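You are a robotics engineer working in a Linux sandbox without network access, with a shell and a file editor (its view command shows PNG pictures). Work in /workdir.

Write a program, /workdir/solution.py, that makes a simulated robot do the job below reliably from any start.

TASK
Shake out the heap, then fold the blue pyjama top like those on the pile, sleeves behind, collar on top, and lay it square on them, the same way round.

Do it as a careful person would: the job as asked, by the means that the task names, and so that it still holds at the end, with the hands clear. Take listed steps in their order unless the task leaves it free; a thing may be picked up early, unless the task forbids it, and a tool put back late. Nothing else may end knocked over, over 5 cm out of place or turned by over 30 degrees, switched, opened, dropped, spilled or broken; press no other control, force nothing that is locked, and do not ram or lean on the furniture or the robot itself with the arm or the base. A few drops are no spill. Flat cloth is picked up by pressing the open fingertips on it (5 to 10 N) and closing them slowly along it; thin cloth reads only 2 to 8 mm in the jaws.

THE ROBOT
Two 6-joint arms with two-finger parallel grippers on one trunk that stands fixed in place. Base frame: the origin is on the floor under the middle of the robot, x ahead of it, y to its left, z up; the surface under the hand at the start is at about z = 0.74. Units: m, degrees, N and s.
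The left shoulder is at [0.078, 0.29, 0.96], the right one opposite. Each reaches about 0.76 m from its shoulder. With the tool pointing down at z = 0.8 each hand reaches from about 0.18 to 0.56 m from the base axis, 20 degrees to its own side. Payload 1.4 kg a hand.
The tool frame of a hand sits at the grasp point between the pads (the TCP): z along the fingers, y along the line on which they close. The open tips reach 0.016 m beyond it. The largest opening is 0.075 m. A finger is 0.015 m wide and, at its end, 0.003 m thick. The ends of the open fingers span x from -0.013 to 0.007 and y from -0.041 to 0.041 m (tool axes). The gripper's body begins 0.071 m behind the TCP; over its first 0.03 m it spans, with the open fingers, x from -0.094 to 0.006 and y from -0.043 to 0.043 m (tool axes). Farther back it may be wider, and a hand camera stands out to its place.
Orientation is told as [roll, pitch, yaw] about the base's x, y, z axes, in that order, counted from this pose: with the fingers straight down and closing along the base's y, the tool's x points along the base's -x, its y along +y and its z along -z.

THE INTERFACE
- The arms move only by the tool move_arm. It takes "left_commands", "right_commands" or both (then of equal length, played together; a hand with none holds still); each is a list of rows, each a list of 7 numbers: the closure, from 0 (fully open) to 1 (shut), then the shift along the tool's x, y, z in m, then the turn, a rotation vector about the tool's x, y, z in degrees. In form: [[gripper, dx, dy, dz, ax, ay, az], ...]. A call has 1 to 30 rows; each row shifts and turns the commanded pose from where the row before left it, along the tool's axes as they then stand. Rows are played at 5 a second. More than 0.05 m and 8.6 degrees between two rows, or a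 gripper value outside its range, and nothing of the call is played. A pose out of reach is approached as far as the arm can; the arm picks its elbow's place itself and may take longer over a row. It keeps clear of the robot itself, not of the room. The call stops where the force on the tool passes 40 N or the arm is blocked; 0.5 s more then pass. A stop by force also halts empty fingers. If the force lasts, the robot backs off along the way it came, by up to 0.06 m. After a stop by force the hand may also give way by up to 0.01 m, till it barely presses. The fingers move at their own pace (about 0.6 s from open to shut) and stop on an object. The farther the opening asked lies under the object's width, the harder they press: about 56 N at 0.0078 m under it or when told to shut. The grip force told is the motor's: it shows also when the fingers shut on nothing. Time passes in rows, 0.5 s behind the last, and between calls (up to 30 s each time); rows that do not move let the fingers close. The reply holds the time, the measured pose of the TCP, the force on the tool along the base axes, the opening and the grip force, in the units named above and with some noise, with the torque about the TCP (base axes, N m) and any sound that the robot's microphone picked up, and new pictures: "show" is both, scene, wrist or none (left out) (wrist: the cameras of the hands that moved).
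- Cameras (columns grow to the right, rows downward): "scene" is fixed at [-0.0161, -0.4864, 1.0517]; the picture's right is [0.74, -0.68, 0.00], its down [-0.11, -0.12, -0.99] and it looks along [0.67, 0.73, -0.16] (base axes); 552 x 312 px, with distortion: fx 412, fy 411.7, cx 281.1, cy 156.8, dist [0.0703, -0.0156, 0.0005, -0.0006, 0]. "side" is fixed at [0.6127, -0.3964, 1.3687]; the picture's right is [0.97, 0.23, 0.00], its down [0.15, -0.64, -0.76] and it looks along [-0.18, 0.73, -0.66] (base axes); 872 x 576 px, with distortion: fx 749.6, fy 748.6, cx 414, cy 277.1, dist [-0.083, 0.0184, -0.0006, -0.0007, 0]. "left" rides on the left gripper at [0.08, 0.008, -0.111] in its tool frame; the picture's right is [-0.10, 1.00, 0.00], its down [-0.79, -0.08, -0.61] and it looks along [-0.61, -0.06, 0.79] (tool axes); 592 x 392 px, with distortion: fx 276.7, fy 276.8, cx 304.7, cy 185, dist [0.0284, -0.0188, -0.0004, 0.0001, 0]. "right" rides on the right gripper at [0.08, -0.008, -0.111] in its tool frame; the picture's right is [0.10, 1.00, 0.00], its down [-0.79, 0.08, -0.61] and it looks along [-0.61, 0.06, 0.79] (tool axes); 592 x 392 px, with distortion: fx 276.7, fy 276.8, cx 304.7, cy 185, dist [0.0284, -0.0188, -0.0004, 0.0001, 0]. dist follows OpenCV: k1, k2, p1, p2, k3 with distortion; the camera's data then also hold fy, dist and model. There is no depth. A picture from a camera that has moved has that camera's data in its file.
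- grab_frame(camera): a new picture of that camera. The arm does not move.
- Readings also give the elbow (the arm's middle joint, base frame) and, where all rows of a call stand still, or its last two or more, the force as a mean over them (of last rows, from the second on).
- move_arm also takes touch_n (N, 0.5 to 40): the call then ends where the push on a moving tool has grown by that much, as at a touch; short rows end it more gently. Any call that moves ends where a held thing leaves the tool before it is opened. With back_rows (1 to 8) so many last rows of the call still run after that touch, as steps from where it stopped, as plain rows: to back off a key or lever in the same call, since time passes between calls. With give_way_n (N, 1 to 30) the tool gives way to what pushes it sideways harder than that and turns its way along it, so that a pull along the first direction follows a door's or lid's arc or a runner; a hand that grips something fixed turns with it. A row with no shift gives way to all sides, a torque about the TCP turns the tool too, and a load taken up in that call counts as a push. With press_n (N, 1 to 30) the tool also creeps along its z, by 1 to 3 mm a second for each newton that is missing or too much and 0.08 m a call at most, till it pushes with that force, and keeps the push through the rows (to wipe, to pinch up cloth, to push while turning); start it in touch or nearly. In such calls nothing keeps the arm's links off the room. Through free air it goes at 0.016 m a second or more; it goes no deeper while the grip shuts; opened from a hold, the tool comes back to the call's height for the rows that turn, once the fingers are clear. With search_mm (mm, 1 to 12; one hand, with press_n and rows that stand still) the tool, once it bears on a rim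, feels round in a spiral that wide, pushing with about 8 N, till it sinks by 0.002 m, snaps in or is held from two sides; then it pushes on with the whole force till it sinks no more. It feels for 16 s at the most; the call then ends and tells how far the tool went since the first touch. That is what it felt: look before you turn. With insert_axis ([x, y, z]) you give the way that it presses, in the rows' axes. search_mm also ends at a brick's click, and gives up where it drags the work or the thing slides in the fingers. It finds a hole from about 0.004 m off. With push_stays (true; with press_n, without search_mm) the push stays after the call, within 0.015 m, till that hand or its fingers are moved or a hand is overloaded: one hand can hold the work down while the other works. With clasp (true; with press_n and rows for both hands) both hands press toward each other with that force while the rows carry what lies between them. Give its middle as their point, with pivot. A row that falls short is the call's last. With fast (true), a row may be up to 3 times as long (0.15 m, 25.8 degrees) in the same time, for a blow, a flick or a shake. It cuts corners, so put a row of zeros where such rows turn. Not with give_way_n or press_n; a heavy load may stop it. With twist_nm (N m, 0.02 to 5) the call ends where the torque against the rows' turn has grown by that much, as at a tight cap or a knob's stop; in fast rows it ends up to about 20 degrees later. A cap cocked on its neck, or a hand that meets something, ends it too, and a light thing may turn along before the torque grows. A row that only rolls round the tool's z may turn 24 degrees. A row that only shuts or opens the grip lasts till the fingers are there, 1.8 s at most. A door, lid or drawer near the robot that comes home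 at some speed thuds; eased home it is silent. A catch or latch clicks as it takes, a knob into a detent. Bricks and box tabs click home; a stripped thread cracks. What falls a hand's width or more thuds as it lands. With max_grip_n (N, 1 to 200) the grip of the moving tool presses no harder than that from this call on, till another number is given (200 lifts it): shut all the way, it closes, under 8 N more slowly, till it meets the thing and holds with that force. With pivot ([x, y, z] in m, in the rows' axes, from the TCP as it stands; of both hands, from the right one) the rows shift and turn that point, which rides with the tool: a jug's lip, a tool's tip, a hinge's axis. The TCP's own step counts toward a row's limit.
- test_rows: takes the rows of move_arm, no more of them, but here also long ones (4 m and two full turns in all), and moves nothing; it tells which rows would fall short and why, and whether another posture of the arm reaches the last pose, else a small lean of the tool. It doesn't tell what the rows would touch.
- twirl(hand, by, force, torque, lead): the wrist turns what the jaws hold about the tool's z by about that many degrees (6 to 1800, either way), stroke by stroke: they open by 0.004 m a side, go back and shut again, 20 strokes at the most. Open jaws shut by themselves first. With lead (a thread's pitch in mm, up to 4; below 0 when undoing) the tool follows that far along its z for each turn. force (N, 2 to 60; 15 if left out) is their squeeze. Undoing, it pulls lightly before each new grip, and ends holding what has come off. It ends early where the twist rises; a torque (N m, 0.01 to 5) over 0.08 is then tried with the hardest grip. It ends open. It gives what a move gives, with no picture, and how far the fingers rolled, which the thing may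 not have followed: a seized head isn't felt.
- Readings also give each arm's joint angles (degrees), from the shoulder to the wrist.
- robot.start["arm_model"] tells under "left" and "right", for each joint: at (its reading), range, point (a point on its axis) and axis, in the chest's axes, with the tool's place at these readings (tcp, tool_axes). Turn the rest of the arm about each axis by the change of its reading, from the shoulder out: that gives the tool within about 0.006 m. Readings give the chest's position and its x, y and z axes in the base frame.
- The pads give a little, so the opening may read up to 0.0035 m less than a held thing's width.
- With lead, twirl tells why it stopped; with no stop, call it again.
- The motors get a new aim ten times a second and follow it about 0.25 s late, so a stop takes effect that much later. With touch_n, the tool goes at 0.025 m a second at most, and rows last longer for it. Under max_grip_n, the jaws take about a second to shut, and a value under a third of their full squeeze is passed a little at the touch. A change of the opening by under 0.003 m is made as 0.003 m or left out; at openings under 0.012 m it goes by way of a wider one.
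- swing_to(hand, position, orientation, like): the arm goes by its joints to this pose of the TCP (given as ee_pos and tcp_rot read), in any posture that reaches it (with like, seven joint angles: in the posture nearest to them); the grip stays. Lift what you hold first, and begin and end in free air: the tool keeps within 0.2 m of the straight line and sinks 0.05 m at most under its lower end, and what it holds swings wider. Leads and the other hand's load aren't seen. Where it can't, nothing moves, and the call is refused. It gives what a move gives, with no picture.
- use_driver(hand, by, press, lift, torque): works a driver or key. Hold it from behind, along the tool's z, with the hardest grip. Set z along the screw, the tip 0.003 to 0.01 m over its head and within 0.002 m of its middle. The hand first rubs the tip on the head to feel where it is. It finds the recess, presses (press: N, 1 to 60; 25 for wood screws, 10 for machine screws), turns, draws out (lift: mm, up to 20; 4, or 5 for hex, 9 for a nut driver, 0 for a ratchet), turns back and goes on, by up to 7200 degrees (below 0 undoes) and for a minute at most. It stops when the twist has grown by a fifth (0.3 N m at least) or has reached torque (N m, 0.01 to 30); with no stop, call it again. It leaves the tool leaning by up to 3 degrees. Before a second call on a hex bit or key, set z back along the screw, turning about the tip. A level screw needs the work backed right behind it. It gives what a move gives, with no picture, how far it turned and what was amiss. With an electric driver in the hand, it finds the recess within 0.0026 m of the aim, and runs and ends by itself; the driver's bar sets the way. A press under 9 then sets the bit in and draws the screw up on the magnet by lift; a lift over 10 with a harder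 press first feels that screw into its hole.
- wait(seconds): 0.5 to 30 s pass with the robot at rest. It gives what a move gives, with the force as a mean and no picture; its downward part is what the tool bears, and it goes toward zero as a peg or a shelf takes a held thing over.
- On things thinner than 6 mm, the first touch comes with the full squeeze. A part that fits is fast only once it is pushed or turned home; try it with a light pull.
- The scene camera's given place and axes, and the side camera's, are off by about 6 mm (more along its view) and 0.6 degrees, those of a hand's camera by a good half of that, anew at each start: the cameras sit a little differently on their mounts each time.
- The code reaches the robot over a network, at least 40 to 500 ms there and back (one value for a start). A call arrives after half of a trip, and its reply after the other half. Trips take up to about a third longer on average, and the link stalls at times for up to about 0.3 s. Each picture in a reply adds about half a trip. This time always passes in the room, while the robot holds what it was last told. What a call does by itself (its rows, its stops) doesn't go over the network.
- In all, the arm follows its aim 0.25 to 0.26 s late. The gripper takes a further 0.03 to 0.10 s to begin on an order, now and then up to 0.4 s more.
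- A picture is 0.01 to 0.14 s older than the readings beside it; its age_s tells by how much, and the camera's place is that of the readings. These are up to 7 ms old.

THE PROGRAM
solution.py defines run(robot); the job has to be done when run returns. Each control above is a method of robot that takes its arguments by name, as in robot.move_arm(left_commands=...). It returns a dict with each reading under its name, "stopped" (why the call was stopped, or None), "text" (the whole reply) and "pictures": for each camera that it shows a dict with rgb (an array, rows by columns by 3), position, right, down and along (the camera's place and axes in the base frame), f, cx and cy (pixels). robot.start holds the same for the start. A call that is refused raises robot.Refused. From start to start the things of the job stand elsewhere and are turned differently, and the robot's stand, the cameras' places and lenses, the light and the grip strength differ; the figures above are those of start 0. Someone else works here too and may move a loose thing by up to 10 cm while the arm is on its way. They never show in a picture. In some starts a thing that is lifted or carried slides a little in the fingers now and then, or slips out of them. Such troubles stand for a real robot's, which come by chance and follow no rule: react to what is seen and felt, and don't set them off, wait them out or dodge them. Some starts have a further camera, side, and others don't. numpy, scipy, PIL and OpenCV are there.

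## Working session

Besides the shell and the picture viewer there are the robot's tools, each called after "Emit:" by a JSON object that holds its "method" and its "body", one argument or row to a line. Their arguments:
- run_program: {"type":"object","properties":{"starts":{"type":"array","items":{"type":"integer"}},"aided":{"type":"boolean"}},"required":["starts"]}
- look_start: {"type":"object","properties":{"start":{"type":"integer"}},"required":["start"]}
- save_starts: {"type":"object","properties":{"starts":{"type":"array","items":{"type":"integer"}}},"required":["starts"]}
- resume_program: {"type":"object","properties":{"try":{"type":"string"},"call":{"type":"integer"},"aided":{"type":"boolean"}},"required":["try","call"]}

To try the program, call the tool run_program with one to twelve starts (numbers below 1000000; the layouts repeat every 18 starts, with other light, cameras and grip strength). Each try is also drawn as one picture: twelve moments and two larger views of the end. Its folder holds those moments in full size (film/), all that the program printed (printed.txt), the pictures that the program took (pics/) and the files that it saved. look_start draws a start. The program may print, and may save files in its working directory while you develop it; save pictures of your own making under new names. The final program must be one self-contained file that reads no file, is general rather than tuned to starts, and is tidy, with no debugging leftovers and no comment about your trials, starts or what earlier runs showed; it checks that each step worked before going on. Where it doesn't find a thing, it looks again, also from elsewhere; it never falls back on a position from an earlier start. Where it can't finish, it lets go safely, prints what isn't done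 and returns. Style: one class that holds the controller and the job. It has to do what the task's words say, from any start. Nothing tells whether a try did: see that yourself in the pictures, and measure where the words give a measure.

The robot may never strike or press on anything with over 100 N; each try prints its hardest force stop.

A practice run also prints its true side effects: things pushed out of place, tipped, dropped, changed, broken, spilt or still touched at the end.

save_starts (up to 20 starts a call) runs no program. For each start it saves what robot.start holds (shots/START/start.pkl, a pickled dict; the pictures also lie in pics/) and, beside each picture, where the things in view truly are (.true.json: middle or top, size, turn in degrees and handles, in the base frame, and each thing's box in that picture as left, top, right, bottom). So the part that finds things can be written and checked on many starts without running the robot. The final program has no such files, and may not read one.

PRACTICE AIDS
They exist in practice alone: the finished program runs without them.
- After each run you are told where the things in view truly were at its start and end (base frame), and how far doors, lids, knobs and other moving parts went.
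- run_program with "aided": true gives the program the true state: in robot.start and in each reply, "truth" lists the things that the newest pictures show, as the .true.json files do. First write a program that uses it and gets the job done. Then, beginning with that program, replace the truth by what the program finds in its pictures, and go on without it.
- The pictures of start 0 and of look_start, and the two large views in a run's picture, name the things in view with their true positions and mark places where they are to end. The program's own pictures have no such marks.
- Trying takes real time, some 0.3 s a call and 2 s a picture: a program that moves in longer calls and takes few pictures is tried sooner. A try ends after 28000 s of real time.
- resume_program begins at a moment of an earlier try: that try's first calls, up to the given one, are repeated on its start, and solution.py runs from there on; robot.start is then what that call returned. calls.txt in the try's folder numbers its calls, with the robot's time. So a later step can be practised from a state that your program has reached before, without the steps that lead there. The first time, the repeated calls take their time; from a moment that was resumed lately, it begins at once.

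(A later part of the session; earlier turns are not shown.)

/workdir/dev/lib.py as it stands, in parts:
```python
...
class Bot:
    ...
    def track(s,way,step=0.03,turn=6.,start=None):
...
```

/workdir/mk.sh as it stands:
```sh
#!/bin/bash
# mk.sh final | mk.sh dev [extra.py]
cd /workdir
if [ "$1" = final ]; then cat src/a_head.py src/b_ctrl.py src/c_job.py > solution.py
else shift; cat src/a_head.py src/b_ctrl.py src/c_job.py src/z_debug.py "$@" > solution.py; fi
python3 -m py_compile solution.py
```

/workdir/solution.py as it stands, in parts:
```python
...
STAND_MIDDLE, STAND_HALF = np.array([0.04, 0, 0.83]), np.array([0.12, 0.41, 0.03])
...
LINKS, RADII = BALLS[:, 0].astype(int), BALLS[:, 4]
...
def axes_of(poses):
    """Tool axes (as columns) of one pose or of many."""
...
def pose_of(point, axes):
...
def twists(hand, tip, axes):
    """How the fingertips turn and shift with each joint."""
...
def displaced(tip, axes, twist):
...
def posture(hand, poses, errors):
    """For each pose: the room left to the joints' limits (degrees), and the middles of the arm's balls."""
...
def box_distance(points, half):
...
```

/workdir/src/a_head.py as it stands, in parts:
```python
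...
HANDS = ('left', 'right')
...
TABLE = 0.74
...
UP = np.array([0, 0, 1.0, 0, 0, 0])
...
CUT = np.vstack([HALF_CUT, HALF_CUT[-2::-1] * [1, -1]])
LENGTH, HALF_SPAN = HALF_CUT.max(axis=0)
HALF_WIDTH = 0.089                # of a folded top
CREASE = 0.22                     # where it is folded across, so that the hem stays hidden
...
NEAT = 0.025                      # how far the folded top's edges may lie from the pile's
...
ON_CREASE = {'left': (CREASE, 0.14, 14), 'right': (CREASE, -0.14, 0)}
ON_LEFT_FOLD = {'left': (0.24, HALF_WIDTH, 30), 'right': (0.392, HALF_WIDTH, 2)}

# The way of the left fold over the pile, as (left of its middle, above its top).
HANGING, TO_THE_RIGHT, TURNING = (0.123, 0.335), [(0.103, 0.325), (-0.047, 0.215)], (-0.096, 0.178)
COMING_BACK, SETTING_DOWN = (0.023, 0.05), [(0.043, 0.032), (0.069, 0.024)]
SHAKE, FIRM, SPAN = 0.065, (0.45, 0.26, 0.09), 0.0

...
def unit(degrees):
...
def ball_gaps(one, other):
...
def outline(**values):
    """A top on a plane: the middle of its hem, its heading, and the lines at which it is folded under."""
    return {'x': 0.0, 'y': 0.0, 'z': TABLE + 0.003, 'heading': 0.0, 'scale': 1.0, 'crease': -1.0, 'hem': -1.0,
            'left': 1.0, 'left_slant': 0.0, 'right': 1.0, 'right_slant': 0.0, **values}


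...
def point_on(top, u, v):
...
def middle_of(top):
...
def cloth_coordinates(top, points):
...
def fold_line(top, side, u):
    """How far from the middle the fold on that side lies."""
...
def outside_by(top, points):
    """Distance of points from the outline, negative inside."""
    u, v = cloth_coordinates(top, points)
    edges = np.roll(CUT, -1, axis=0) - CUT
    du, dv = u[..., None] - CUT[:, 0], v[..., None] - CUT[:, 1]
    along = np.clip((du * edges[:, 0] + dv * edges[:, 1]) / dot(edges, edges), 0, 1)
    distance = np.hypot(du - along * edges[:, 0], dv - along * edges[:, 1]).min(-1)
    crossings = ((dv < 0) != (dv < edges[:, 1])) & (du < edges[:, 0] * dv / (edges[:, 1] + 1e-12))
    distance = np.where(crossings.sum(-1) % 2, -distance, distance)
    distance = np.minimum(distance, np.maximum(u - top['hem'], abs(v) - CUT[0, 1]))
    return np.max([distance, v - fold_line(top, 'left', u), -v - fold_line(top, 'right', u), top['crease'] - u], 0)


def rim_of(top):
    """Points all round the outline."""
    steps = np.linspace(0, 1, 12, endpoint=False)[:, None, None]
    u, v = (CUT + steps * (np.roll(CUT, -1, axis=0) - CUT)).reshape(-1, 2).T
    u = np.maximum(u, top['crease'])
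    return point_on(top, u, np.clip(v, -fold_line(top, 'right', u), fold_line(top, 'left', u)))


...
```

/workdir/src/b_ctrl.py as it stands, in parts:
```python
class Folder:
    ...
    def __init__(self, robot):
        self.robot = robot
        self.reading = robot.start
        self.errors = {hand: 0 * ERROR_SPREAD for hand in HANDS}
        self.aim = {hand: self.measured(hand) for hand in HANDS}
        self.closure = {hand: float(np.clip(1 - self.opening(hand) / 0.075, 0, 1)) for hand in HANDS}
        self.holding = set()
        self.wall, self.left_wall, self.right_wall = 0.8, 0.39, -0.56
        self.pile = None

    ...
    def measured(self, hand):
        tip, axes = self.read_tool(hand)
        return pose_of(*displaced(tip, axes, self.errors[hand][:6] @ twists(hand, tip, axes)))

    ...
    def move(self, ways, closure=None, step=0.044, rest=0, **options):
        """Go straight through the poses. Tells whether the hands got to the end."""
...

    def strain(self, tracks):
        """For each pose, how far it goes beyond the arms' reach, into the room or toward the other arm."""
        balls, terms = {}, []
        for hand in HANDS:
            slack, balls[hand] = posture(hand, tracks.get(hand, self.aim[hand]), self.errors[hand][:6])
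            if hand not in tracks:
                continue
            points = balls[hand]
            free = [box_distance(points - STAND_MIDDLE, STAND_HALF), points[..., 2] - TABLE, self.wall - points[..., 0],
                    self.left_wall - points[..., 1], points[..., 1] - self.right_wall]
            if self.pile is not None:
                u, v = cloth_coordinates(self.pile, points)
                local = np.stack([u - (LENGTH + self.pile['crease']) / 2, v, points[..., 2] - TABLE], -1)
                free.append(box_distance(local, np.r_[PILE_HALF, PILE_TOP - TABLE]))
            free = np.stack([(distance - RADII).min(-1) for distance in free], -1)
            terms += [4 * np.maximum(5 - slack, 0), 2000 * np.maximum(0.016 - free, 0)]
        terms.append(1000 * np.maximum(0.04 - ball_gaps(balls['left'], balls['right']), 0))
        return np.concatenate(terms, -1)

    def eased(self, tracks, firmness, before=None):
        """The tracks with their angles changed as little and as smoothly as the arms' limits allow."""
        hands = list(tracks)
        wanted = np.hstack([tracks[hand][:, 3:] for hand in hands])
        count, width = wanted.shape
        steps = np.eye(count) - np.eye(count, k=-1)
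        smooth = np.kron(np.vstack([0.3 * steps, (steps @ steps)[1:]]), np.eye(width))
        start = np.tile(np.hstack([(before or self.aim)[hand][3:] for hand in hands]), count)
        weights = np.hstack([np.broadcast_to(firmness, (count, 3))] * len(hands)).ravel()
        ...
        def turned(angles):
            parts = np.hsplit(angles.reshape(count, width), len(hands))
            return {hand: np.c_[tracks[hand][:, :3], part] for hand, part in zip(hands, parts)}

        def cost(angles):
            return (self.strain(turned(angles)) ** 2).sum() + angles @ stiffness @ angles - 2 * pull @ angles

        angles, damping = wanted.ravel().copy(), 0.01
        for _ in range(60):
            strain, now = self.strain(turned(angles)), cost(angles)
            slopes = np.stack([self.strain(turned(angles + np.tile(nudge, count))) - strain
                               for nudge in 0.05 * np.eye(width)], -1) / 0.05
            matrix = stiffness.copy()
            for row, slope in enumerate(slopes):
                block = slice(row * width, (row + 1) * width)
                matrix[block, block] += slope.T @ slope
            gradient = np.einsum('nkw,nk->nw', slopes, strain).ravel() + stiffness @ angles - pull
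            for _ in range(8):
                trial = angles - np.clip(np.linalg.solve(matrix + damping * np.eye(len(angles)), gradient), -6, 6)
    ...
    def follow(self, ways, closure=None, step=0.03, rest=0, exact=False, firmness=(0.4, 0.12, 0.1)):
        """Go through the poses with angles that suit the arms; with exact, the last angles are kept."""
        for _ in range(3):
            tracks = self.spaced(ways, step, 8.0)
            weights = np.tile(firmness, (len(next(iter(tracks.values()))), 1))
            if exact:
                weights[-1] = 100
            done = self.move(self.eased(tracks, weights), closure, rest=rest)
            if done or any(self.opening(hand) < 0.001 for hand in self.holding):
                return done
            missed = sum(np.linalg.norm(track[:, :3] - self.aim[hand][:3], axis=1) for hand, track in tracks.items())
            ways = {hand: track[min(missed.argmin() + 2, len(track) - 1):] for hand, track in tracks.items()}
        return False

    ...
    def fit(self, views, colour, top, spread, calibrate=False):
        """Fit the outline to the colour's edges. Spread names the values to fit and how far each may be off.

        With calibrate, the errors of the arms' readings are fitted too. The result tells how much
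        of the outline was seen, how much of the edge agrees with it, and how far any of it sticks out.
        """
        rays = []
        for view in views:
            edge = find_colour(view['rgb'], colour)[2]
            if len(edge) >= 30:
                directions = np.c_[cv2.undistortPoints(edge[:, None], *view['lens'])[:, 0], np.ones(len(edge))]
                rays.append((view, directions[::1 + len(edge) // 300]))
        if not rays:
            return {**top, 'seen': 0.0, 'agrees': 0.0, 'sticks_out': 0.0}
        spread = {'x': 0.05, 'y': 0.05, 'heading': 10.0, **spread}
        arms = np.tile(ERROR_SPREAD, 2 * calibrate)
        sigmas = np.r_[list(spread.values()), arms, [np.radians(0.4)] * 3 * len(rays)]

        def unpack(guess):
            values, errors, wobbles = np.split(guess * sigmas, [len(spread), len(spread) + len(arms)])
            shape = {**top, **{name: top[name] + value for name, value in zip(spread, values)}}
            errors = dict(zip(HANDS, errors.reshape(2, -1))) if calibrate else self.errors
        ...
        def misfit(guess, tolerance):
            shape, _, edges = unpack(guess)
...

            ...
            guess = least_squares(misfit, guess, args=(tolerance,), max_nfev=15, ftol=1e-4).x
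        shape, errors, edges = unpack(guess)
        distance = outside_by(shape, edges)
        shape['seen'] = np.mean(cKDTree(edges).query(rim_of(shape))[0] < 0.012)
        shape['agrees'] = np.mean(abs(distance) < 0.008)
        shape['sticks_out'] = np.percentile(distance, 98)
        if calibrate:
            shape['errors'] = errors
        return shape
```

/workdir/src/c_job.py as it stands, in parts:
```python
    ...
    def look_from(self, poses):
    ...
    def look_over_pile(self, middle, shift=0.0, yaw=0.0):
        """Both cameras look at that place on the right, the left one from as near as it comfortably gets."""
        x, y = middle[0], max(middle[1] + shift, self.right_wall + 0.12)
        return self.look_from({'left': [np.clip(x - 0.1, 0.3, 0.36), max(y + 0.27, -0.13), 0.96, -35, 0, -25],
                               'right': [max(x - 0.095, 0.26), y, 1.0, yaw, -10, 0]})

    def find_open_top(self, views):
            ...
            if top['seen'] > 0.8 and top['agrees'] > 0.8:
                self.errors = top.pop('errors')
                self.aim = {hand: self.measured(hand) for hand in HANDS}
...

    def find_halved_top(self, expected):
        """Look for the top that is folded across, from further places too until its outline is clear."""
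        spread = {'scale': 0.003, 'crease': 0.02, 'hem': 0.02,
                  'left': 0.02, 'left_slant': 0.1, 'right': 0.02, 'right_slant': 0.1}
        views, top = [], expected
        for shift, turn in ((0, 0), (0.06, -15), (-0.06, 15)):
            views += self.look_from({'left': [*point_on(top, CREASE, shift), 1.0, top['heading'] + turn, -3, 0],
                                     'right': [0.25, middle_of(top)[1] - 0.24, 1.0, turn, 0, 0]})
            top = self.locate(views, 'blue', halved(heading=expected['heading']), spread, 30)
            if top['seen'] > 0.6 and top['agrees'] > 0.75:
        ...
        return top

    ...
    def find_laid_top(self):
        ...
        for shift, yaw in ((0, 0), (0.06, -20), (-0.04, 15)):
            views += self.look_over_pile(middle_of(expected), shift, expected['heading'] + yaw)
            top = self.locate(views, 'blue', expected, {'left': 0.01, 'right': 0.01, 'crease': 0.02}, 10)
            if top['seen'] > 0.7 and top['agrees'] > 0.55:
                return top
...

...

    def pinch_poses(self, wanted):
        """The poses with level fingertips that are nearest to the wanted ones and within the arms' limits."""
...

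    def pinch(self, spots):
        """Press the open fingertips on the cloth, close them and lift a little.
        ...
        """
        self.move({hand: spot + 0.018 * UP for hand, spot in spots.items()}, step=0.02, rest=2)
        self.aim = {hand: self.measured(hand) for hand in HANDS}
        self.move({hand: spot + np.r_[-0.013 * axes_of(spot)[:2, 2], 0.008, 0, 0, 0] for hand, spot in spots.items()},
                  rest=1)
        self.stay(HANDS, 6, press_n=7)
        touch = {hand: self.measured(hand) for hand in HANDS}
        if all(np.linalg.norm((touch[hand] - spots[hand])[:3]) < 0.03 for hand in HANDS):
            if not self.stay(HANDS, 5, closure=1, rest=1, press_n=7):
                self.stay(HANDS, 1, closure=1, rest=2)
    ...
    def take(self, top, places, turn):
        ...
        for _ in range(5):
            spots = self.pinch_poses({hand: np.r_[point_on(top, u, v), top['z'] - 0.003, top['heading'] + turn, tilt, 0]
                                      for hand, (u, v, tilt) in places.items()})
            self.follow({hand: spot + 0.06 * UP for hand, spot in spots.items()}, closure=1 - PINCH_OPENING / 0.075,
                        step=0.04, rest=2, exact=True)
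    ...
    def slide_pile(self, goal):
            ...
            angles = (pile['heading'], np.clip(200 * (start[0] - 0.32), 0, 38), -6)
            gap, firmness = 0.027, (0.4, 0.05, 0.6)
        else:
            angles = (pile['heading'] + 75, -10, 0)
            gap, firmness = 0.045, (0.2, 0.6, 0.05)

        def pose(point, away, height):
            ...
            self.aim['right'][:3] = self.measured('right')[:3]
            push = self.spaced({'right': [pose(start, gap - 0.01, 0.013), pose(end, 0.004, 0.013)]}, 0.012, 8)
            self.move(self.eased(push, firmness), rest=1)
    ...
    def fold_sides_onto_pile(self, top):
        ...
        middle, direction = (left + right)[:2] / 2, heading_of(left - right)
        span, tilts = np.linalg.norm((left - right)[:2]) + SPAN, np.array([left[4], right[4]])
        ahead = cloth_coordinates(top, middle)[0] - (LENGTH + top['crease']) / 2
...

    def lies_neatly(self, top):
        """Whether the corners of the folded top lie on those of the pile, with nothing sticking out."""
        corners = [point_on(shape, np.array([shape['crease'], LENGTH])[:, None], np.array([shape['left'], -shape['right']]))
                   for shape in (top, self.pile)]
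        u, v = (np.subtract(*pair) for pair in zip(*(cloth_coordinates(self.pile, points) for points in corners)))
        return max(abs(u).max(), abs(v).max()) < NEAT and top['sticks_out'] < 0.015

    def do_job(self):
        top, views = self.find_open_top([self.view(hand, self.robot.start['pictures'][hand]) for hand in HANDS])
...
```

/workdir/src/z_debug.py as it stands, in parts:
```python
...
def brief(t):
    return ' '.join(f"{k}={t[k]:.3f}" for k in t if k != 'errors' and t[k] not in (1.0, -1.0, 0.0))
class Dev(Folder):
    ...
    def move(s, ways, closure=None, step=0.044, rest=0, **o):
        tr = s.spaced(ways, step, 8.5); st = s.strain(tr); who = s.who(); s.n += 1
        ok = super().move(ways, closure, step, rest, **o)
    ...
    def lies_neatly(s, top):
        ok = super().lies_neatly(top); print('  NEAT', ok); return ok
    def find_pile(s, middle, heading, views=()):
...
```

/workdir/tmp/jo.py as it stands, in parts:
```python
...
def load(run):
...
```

View /workdir/tmp/a.png

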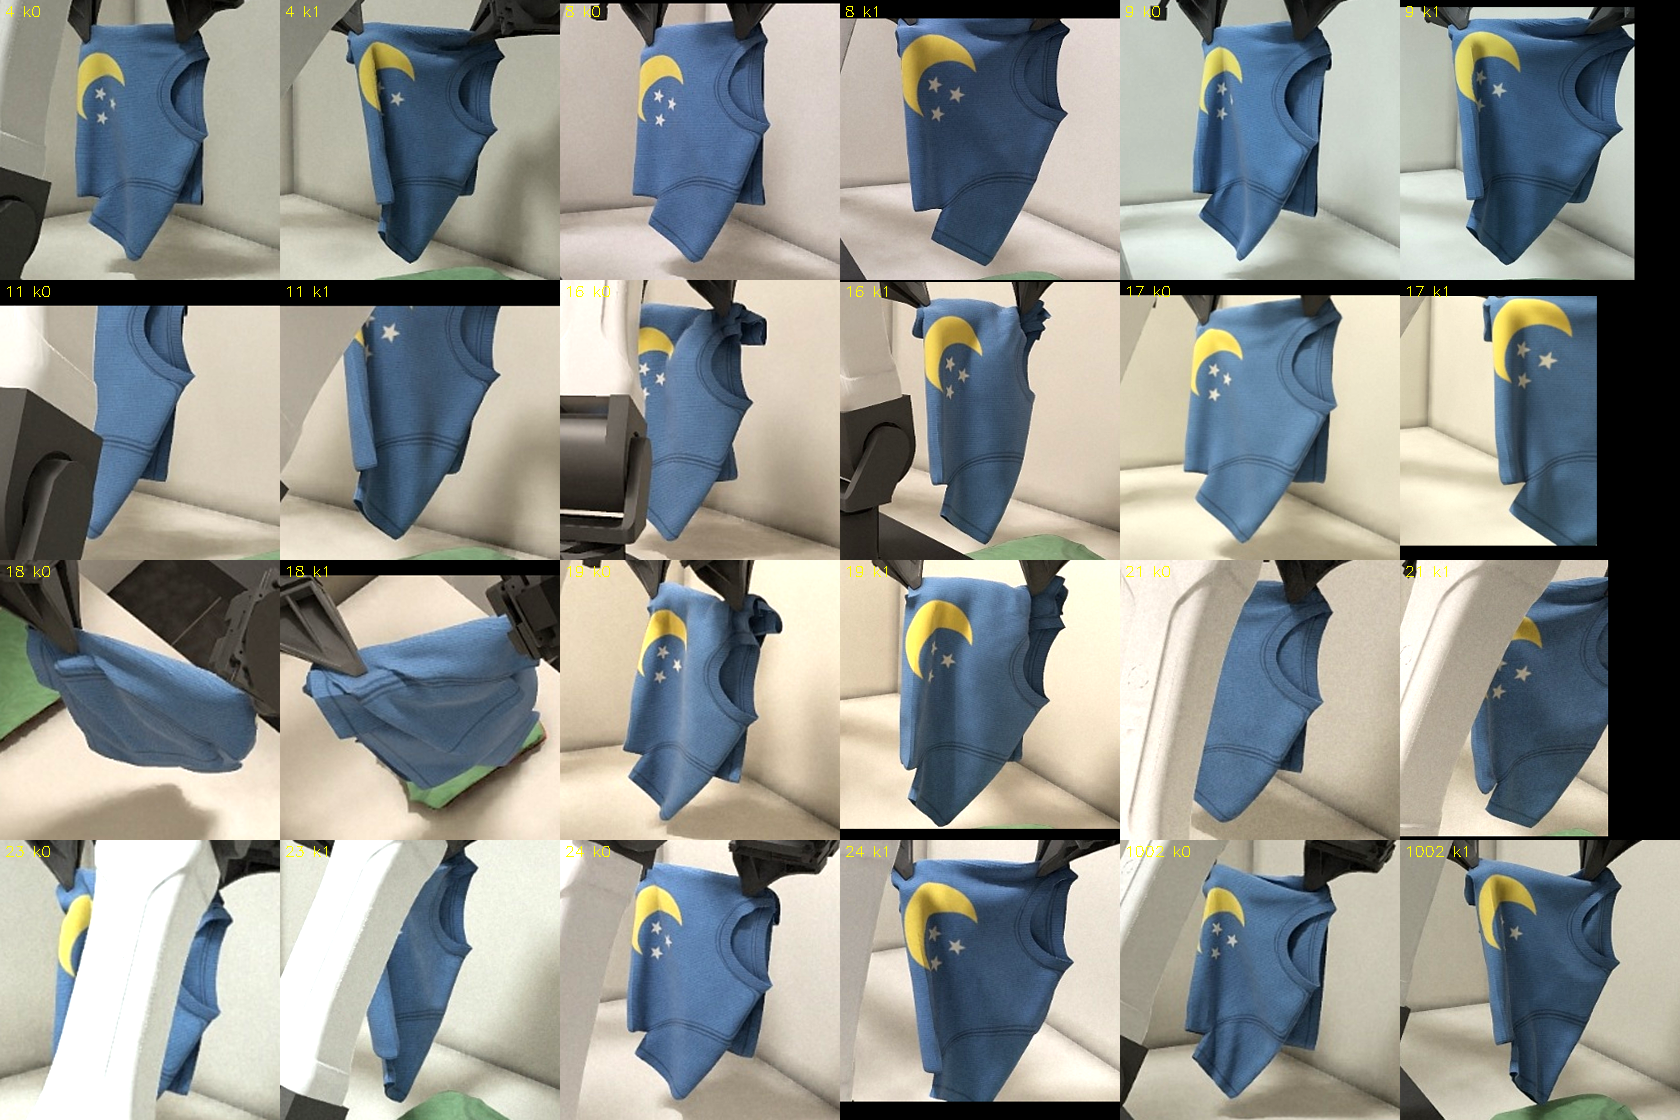

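```bash
cd /workdir && grep -A2 "TELL\|SLIDE" runs/019_start1002/log.txt | grep -v "^#\|--" | cut -c1-110; cat > tmp/st.py <<'EOF'
import sys,pickle; sys.path.insert(0,'/workdir')
from solution import *
np.set_printoptions(precision=3,suppress=True,linewidth=200)
for r,p in [('019_start19',(0.293,-0.275,0.835,-19,34,-50)),('019_start21',(0.285,-0.294,0.86,-16,36,-55)),('019_start23',(0.302,-0.268,0.837,-5,28,-52)),('019_start24',(0.261,-0.276,0.843,-2,27,-53)),('019_start8',(0.28,-0.247,0.824,-5,24,-43)),('018_start24',(0.272,-0.259,0.83,-2,24,-49))]:
    E=[e for e in pickle.load(open(f'/workdir/runs/{r}/log.pkl','rb')) if e[0]=='views'][-1][3]['left']; p=np.array(p,float)
    q=pose_of(*displaced(p[:3],axes_of(p),-E[:6]@twists('left',p[:3],axes_of(p))))
    s,B=posture('left',q,np.zeros(6)); d=box_distance(B-STAND_MIDDLE,STAND_HALF)-RADII; print(r,d[13].round(3),B[13])
EOF
python3 tmp/st.py; for r in runs/019_*; do echo -n "${r#*start}: "; grep "slide_pi" $r/log.txt | awk 'NR%4==3' | sed 's/.*|r \[\([^]]*\)\].*e\[\([^]]*\)\] \(F[-0-9]*\).*/\1 \3 |/' | tr -s ' ' | tr '\n' ' '; echo -n "  touch "; grep "pinch n6" $r/log.txt | sed 's/.*|r \[\([^]]*\)\].*/\1/' | awk '{printf $3" "}'; echo; done
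```

```text
  SLIDE [ 0.329 -0.508] -12 -> [ 0.379 -0.304] -18
  TELL 40 laid [[0.453, -0.268, 0.783], [0.456, -0.289, 0.783], [0.363, -0.251, 0.783], [0.371, -0.321, 0.797]
      green [0.366, -0.295, 0.771] -7.0
      red [0.36, -0.307, 0.75] -8.0
  SLIDE [ 0.363 -0.305] -9 -> [ 0.329 -0.508] -12
  TELL 46 back [[0.434, -0.415, 0.783], [0.434, -0.434, 0.783], [0.347, -0.384, 0.783], [0.344, -0.453, 0.797]
      green [0.343, -0.431, 0.771] -16.0
      red [0.337, -0.433, 0.75] -16.0
  SLIDE [ 0.332 -0.447] -19 -> [ 0.329 -0.508] -12
  TELL 52 back [[0.429, -0.461, 0.783], [0.432, -0.48, 0.783], [0.339, -0.444, 0.783], [0.347, -0.513, 0.797]]
      green [0.342, -0.492, 0.771] -6.0
      red [0.337, -0.497, 0.75] -7.0
019_start19 0.014 [ 0.179 -0.184  0.871]
019_start21 0.011 [ 0.169 -0.199  0.877]
019_start23 0.021 [ 0.186 -0.19   0.872]
019_start24 0.011 [ 0.125 -0.202  0.879]
019_start8 0.01 [ 0.151 -0.177  0.878]
018_start24 0.008 [ 0.14  -0.184  0.876]
1002:  0.351 -0.406 0.755 F2 |  0.362 -0.345 0.746 F5 |  0.315 -0.402 0.75 F-2 |   touch 0.75 0.754 
11:  0.495 -0.363 0.751 F-2 |  0.486 -0.294 0.749 F-2 |   touch 0.744 0.749 
16:  0.355 -0.411 0.754 F-1 |  0.36 -0.407 0.754 F-1 |   touch 0.745 0.753 
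17:   touch 0.74 0.741 
18:  0.417 -0.362 0.751 F-1 |  0.415 -0.3 0.748 F-2 |   touch 0.74 0.742 
19:  0.357 -0.417 0.753 F2 |  0.382 -0.309 0.747 F3 |   touch 0.748 0.755 
21:  0.351 -0.406 0.756 F1 |   touch 0.74 0.742 
23:  0.395 -0.393 0.753 F0 |  0.4 -0.361 0.749 F-2 |   touch 0.745 0.75 
24:  0.321 -0.388 0.754 F-1 |  0.348 -0.291 0.752 F-1 |   touch 0.743 0.745 
4:  0.455 -0.399 0.753 F-2 |  0.452 -0.39 0.747 F-2 |   touch 0.744 0.748 
8:  0.347 -0.382 0.751 F0 |  0.35 -0.331 0.752 F-1 |   touch 0.739 0.743 
9:  0.442 -0.381 0.748 F-2 |  0.425 -0.302 0.748 F-3 |   touch 0.741 0.744 
```

View /workdir/runs/019_start1002/film.png

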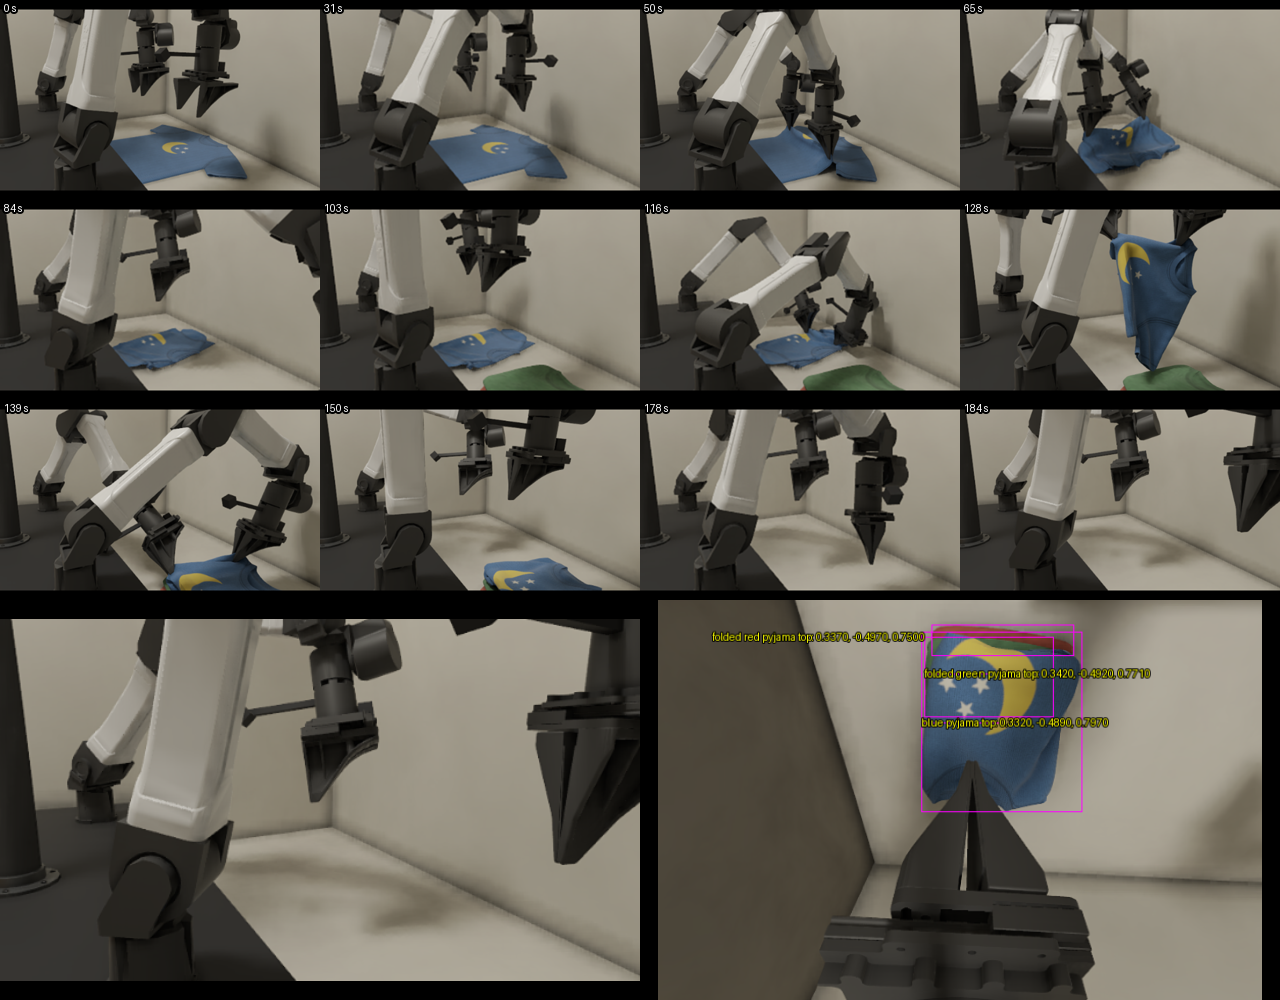

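```bash
cd /workdir && python3 - <<'EOF'
def sub(s,a,b):
    assert s.count(a)==1,(s.count(a),a); return s.replace(a,b)
a=open('src/a_head.py').read()
a=sub(a,"""    return {'x': 0.0, 'y': 0.0, 'z': TABLE + 0.003, 'heading': 0.0, 'scale': 1.0, 'crease': -1.0, 'hem': -1.0,
            'left': 1.0, 'left_slant': 0.0, 'right': 1.0, 'right_slant': 0.0, **values}""",
"""    return {'x': 0.0, 'y': 0.0, 'z': TABLE + 0.003, 'heading': 0.0, 'scale': 1.0,
            'crease': -1.0, 'crease_slant': 0.0, 'hem': -1.0, 'hem_slant': 0.0,
            'left': 1.0, 'left_slant': 0.0, 'right': 1.0, 'right_slant': 0.0, **values}""")
a=sub(a,"""    distance = np.minimum(distance, np.maximum(u - top['hem'], abs(v) - CUT[0, 1]))
    return np.max([distance, v - fold_line(top, 'left', u), -v - fold_line(top, 'right', u), top['crease'] - u], 0)""",
"""    hem_half = np.maximum(u - top['hem'] - top['hem_slant'] * v, abs(v) - CUT[0, 1])
    return np.max([np.minimum(distance, hem_half), top['crease'] + top['crease_slant'] * v - u,
                   v - fold_line(top, 'left', u), -v - fold_line(top, 'right', u)], 0)""")
a=sub(a,"u = np.maximum(u, top['crease'])","u = np.maximum(u, top['crease'] + top['crease_slant'] * v)")
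a=sub(a,"ON_LEFT_FOLD = {'left': (0.24, HALF_WIDTH, 30), 'right': (0.392, HALF_WIDTH, 2)}","ON_LEFT_FOLD = {'left': (0.24, HALF_WIDTH, 35), 'right': (0.392, HALF_WIDTH, 0)}")
a=sub(a,"(0.123, 0.335), [(0.103, 0.325),","(0.123, 0.328), [(0.103, 0.322),")
a=sub(a,"SHAKE, FIRM, SPAN = 0.065, (0.45, 0.26, 0.09), 0.0","SHAKE, FIRM, SPAN, FAN = 0.065, (0.45, 0.26, 0.09), 0.0, -10")
open('src/a_head.py','w').write(a)

b=open('src/b_ctrl.py').read()
b=sub(b,"""        self.aim = {hand: self.measured(hand) for hand in HANDS}
        self.closure""","""        self.height_error = {hand: 0.0 for hand in HANDS}
        self.aim = {hand: self.measured(hand) for hand in HANDS}
        self.closure""")
b=sub(b,"""        return pose_of(*displaced(tip, axes, self.errors[hand][:6] @ twists(hand, tip, axes)))""",
"""        pose = pose_of(*displaced(tip, axes, self.errors[hand][:6] @ twists(hand, tip, axes)))
        return pose - self.height_error[hand] * UP""")
b=sub(b,"def strain(self, tracks):","def strain(self, tracks, caution):")
b=sub(b,"""            free = [box_distance(points - STAND_MIDDLE, STAND_HALF), points[..., 2] - TABLE, self.wall - points[..., 0],
                    self.left_wall - points[..., 1], points[..., 1] - self.right_wall]""",
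"""            free = [box_distance(points - STAND_MIDDLE, STAND_HALF) - 0.015 * caution, points[..., 2] - TABLE,
                    self.wall - points[..., 0], self.left_wall - points[..., 1], points[..., 1] - self.right_wall]""")
b=sub(b,"4 * np.maximum(5 - slack, 0)","4 * np.maximum(2 + 3 * caution - slack, 0)")
b=sub(b,"np.maximum(0.04 - ball_gaps(","np.maximum(0.03 + 0.01 * caution - ball_gaps(")
b=sub(b,"def eased(self, tracks, firmness, before=None):","def eased(self, tracks, firmness, before=None, caution=1):")
b=sub(b,"""        def cost(angles):
            return (self.strain(turned(angles)) ** 2).sum() + angles""","""        def strain_at(angles):
            return self.strain(turned(angles), caution)

        def cost(angles):
            return (strain_at(angles) ** 2).sum() + angles""")
b=sub(b,"strain, now = self.strain(turned(angles)), cost(angles)","strain, now = strain_at(angles), cost(angles)")
b=sub(b,"self.strain(turned(angles + np.tile(nudge, count))) - strain","strain_at(angles + np.tile(nudge, count)) - strain")
b=sub(b,"""        \"\"\"Go through the poses with angles that suit the arms; with exact, the last angles are kept.\"\"\"
        for _ in range(3):""","""        \"\"\"Go through the poses with angles that suit the arms, and with wider margins after each stop.

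        With exact, the last angles are kept.
        \"\"\"
        for caution in (1, 2, 3):""")
b=sub(b,"self.move(self.eased(tracks, weights), closure, rest=rest)","self.move(self.eased(tracks, weights, caution=caution), closure, rest=rest)")
b=sub(b,"""The result tells how much
        of the outline was seen, how much of the edge agrees with it, and how far any of it sticks out.""","""The result also holds the edges'
        points, how much of the outline was seen, and how much of the edges agrees with it.""")
b=sub(b,"'seen': 0.0, 'agrees': 0.0, 'sticks_out': 0.0}","'seen': 0.0, 'agrees': 0.0}")
b=sub(b,"""        shape, errors, edges = unpack(guess)
        distance = outside_by(shape, edges)
        shape['seen'] = np.mean(cKDTree(edges).query(rim_of(shape))[0] < 0.012)
        shape['agrees'] = np.mean(abs(distance) < 0.008)
        shape['sticks_out'] = np.percentile(distance, 98)
        if calibrate:
            shape['errors'] = errors
        return shape""","""        shape, errors, edges = unpack(guess)
        return {**shape, 'errors': errors, 'edges': edges,
                'seen': np.mean(cKDTree(edges).query(rim_of(shape))[0] < 0.012),
                'agrees': np.mean(abs(outside_by(shape, edges)) < 0.008)}""")
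open('src/b_ctrl.py','w').write(b)

c=open('src/c_job.py').read()
c=sub(c,"self.errors = top.pop('errors')","self.errors = top['errors']")
c=sub(c,"""        x, y = middle[0], max(middle[1] + shift, self.right_wall + 0.12)
        return self.look_from({'left': [np.clip(x - 0.1, 0.3, 0.36), max(y + 0.27, -0.13), 0.96, -35, 0, -25],
                               'right': [max(x - 0.095, 0.26), y, 1.0, yaw, -10, 0]})""",
"""        x, y = np.maximum(middle - 0.085 * unit(yaw) + [0, shift], [0.26, self.right_wall + 0.12])
        return self.look_from({'left': [np.clip(x, 0.3, 0.36), max(y + 0.26, -0.13), 0.96, -35, 0, -25],
                               'right': [x, y, 1.0, yaw, -10, 0]})""")
c=sub(c,"""        spread = {'scale': 0.003, 'crease': 0.02, 'hem': 0.02,
""","""        spread = {'scale': 0.003, 'crease': 0.02, 'crease_slant': 0.05, 'hem': 0.02, 'hem_slant': 0.05,
""")
c=sub(c,"""            views += self.look_from({'left': [*point_on(top, CREASE, shift), 1.0, top['heading'] + turn, -3, 0],
                                     'right': [0.25, middle_of(top)[1] - 0.24, 1.0, turn, 0, 0]})
""","""            from_above, _ = self.look_from({'left': [*point_on(top, CREASE, shift), 1.0, top['heading'] + turn, -3, 0],
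                                            'right': [0.3, middle_of(top)[1] - 0.26, 1.0, -20, 0, 0]})
            views.append(from_above)
""")
c=sub(c,"""            views += self.look_over_pile(middle_of(expected), shift, expected['heading'] + yaw)
""","""            _, from_above = self.look_over_pile(middle_of(expected), shift, expected['heading'] + yaw)
            views.append(from_above)
""")
c=sub(c,"top['seen'] > 0.7 and top['agrees'] > 0.55","top['seen'] > 0.55 and top['agrees'] > 0.55")
c=sub(c,c[c.index("    def pinch_poses"):c.index("    def pinch(self")],'''    def pinch_poses(self, top, places, turn):
        """Poses at the places on the top, with level fingertips and within the arms' limits."""
        wanted = {hand: np.r_[point_on(top, u, v), top['z'], top['heading'] + turn, tilt, 0]
                  for hand, (u, v, tilt) in places.items()}
        tracks = self.eased({hand: np.array([pose + 0.04 * UP, pose]) for hand, pose in wanted.items()},
                            (1.2, 0.1, 100), before=wanted)
        return {hand: track[-1] for hand, track in tracks.items()}

''')
c=sub(c,"spot + 0.018 * UP","spot + 0.017 * UP")
c=sub(c,"axes_of(spot)[:2, 2], 0.008, 0, 0, 0]","axes_of(spot)[:2, 2], 0.007, 0, 0, 0]")
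c=sub(c,"""        touch = {hand: self.measured(hand) for hand in HANDS}
        if all(np.linalg.norm((touch[hand] - spots[hand])[:3]) < 0.03 for hand in HANDS):
""","""        misses = {hand: (self.measured(hand) - spot)[:3] for hand, spot in spots.items()}
        if all(np.linalg.norm(miss) < 0.025 for miss in misses.values()):
            for hand, miss in misses.items():
                self.height_error[hand] += miss[2]
                self.aim[hand][2] -= miss[2]
            touch = {hand: self.measured(hand) for hand in HANDS}
""")
c=sub(c,"""            spots = self.pinch_poses({hand: np.r_[point_on(top, u, v), top['z'] - 0.003, top['heading'] + turn, tilt, 0]
                                      for hand, (u, v, tilt) in places.items()})
""","""            spots = self.pinch_poses(top, places, turn)
""")
c=sub(c,"gap, firmness = 0.027, (0.4, 0.05, 0.6)","gap, low, firmness = 0.027, 0.013, (0.4, 0.05, 0.6)")
c=sub(c,"gap, firmness = 0.045, (0.2, 0.6, 0.05)","gap, low, firmness = 0.045, 0.016, (0.2, 0.6, 0.05)")
c=sub(c,"pose(start, gap - 0.01, 0.013), pose(end, 0.004, 0.013)","pose(start, gap - 0.01, low), pose(end, 0.004, low)")
c=sub(c,"np.array([left[4], right[4]])","np.array([left[4] + FAN, right[4]])")
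c=sub(c,c[c.index("    def lies_neatly"):c.index("    def do_job")],'''    def lies_neatly(self, top):
        """Whether the folded top has the pile's heading, and reaches just to its edges on all four sides."""
        edges = np.percentile(cloth_coordinates(self.pile, top['edges']), (1, 99), axis=1)
        wanted = [[self.pile['crease'], -HALF_WIDTH], [LENGTH, HALF_WIDTH]]
        return abs(edges - wanted).max() < NEAT and abs(top['heading'] - self.pile['heading']) < 10

''')
open('src/c_job.py','w').write(c)
d=open('src/z_debug.py').read()
d=sub(d,"st = s.strain(tr)","st = s.strain(tr, 1)")
d=sub(d,"if k != 'errors' and","if k not in ('errors', 'edges') and")
d=sub(d,"ok = super().lies_neatly(top); print('  NEAT', ok); return ok","""if s.dry: return True
        ok = super().lies_neatly(top); print('  NEAT', ok, (np.percentile(cloth_coordinates(s.pile, top['edges']), (1, 99), axis=1) - [[s.pile['crease'], -HALF_WIDTH], [LENGTH, HALF_WIDTH]]).ravel(), round(top['heading'] - s.pile['heading'], 1), s.height_error); return ok""")
open('src/z_debug.py','w').write(d)
EOF
cat > tools/dryall.sh <<'EOF'
#!/bin/bash
cd /workdir; (OMP_NUM_THREADS=1 python3 tools/dry.py $(seq 1 9) > tmp/dry1.txt 2>&1 & OMP_NUM_THREADS=1 python3 tools/dry.py $(seq 10 18) > tmp/dry2.txt 2>&1; wait); cat tmp/dry1.txt tmp/dry2.txt > tmp/dry.txt
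python3 - <<'E'
import re
for blk in open('/workdir/tmp/dry.txt').read().split('=====')[1:]:
    L=[l for l in blk.split('\n') if '|l' in l and '|r' in l]; k=max(i for i,l in enumerate(L) if ' pinch n6' in l); A=lambda l:[list(map(float,m.split())) for m in re.findall(r'\] \[([^]]*)\] e',l)]
    print(blk.split()[0].ljust(3),'yaw %3.0f %3.0f'%tuple(a[0] for a in A(L[k])),' | '.join(' '.join('%3.0f/%3.0f'%tuple(a[1:]) for a in A(l)) for l in [L[k]]+L[k+3:k+9]),*re.findall(r'(\w+) n\d+ STRAIN (\S+ \S+)',blk),*re.findall(r'Not done.*|Error.*',blk),re.findall(r'WALLS.*\[(.*)\]',blk))
E
EOF
chmod +x tools/dryall.sh; ./mk.sh dev && tools/dryall.sh
```

```text
1   yaw -78 -78  35/ -0  -0/ -0 |  32/ -1  -0/ 27 |  25/-41  11/ 35 |  25/-50   4/ 26 |  25/-52   3/ 21 |  25/-50   0/  4 |  25/-50  -0/  2 ['0.027 0.091 0.126']
2   yaw -78 -78  35/  0 -14/  0 |  30/  2 -14/ 27 |  25/-41  -0/ 68 |  25/-52  12/ 12 |  25/-52   7/ 18 |  25/-50   0/  3 |  25/-50   4/  2 ['0.028 0.115 0.097']
3   yaw -78 -78  35/  0  -0/  0 |  32/ -1  -0/ 27 |  25/-41  12/ 35 |  25/-50   5/ 27 |  23/-57   3/ 18 |  24/-51   0/  2 |  24/-50  -0/  1 ['0.028 0.139 0.098']
4   yaw -78 -78  35/  0  -3/  0 |  32/ -1  -3/ 27 |  26/-46   8/ 53 |  25/-48  10/ 12 |  26/-53   5/  8 |  25/-50   0/  3 |  25/-50   3/  9 ['0.028 0.075 0.06 ']
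5   yaw -78 -78  35/ -0  -0/  0 |  32/ -1  -0/ 27 |  25/-42  14/ 39 |  25/-50   6/ 29 |  25/-51   3/ 19 |  25/-50   0/  4 |  25/-50  -0/  2 ['0.029 0.078 0.123']
6   yaw -78 -78  35/  0  -0/  0 |  32/ -1  -0/ 27 |  25/-41  14/ 34 |  25/-50   7/ 27 |  20/-65   5/ 24 |  20/-45   0/  5 |  16/-40  -0/  3 ['0.027 0.176 0.061']
7   yaw -78 -78  35/  0  -0/  0 |  32/ -1  -0/ 27 |  25/-42  15/ 33 |  25/-50   7/ 21 |  20/-65   5/ 22 |  20/-44   0/  5 |  15/-38  -1/  6 ['0.029 0.129 0.094']
8   yaw -78 -78  35/  0 -13/  0 |  31/  0 -13/ 27 |  25/-42  16/ 30 |  25/-48   6/ 17 |  18/-59   3/ 20 |  21/-45 -12/  4 |  17/-42 -13/  2 ['0.053 0.126 0.091']
9   yaw -78 -78  35/  0 -14/  0 |  30/  2 -14/ 27 |  25/-41  -1/ 68 |  25/-50   9/ 24 |  27/-52   7/ 23 |  25/-50  -5/ 12 |  25/-50  -4/ 13 ['0.05  0.13  0.121']
10  yaw -78 -78  35/ -0  -0/  0 |  32/ -1  -0/ 27 |  25/-42  10/ 43 |  25/-50   6/ 29 |  26/-51   4/ 14 |  25/-50   0/  3 |  25/-50  -0/  1 ['0.036 0.132 0.114']
11  yaw -78 -78  35/  0 -14/  0 |  30/  2 -14/ 27 |  26/-51  -5/ 79 |  26/-51  12/ 28 |  26/-56   8/ 31 |  25/-51  -1/ 27 |  25/-50  -2/ 30 ['0.044 0.141 0.095']
12  yaw -78 -78  35/  0  -0/ -0 |  32/ -1  -0/ 27 |  25/-41  12/ 35 |  25/-50   5/ 27 |  23/-57   3/ 23 |  24/-51   0/  3 |  24/-50  -0/  2 ['0.027 0.111 0.028']
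13  yaw -78 -78  35/ -0 -14/  0 |  30/  2 -14/ 27 |  25/-38   6/ 61 |  25/-60  12/ 22 |  28/-63  10/  8 |  25/-43  -4/  6 |  25/-47  -6/ 13 ['0.038 0.146 0.085']
14  yaw -78 -78  35/  0 -14/  0 |  30/  2 -14/ 27 |  28/-45  -1/ 65 |  25/-50  10/ 13 |  26/-54   5/ 20 |  25/-51  -7/ 13 |  25/-50   1/  4 ['0.028 0.034 0.116']
15  yaw -78 -78  35/ -0 -14/  0 |  30/  2 -14/ 27 |  25/-41   3/ 64 |  25/-59  13/ 10 |  26/-52   8/ 13 |  25/-50  -1/ -0 |  25/-50   2/ -2 ['0.028 0.168 0.129']
16  yaw -78 -80  39/ -0   7/  0 |  34/ -5   6/ 28 |  29/-40  12/ 34 |  29/-50  10/ 22 |  26/-61  10/ 21 |  23/-46   7/  4 |  23/-46   7/  2 ['0.029 0.071 0.051']
17  yaw -78 -78  35/  0  -2/  0 |  32/ -0  -2/ 27 |  30/-59   9/ 42 |  26/-56   6/ 11 |  26/-58   5/-11 |  25/-52  -2/ -2 |  25/-50  -2/ -1 ['0.028 0.211 0.063']
18  yaw -78 -78  35/  0 -14/  0 |  30/  2 -14/ 27 |  25/-41   6/ 56 |  25/-54   9/ 21 |  25/-52   6/ 20 |  25/-50  -7/ 10 |  25/-50  -7/ 13 ['0.069 0.188 0.026']
```

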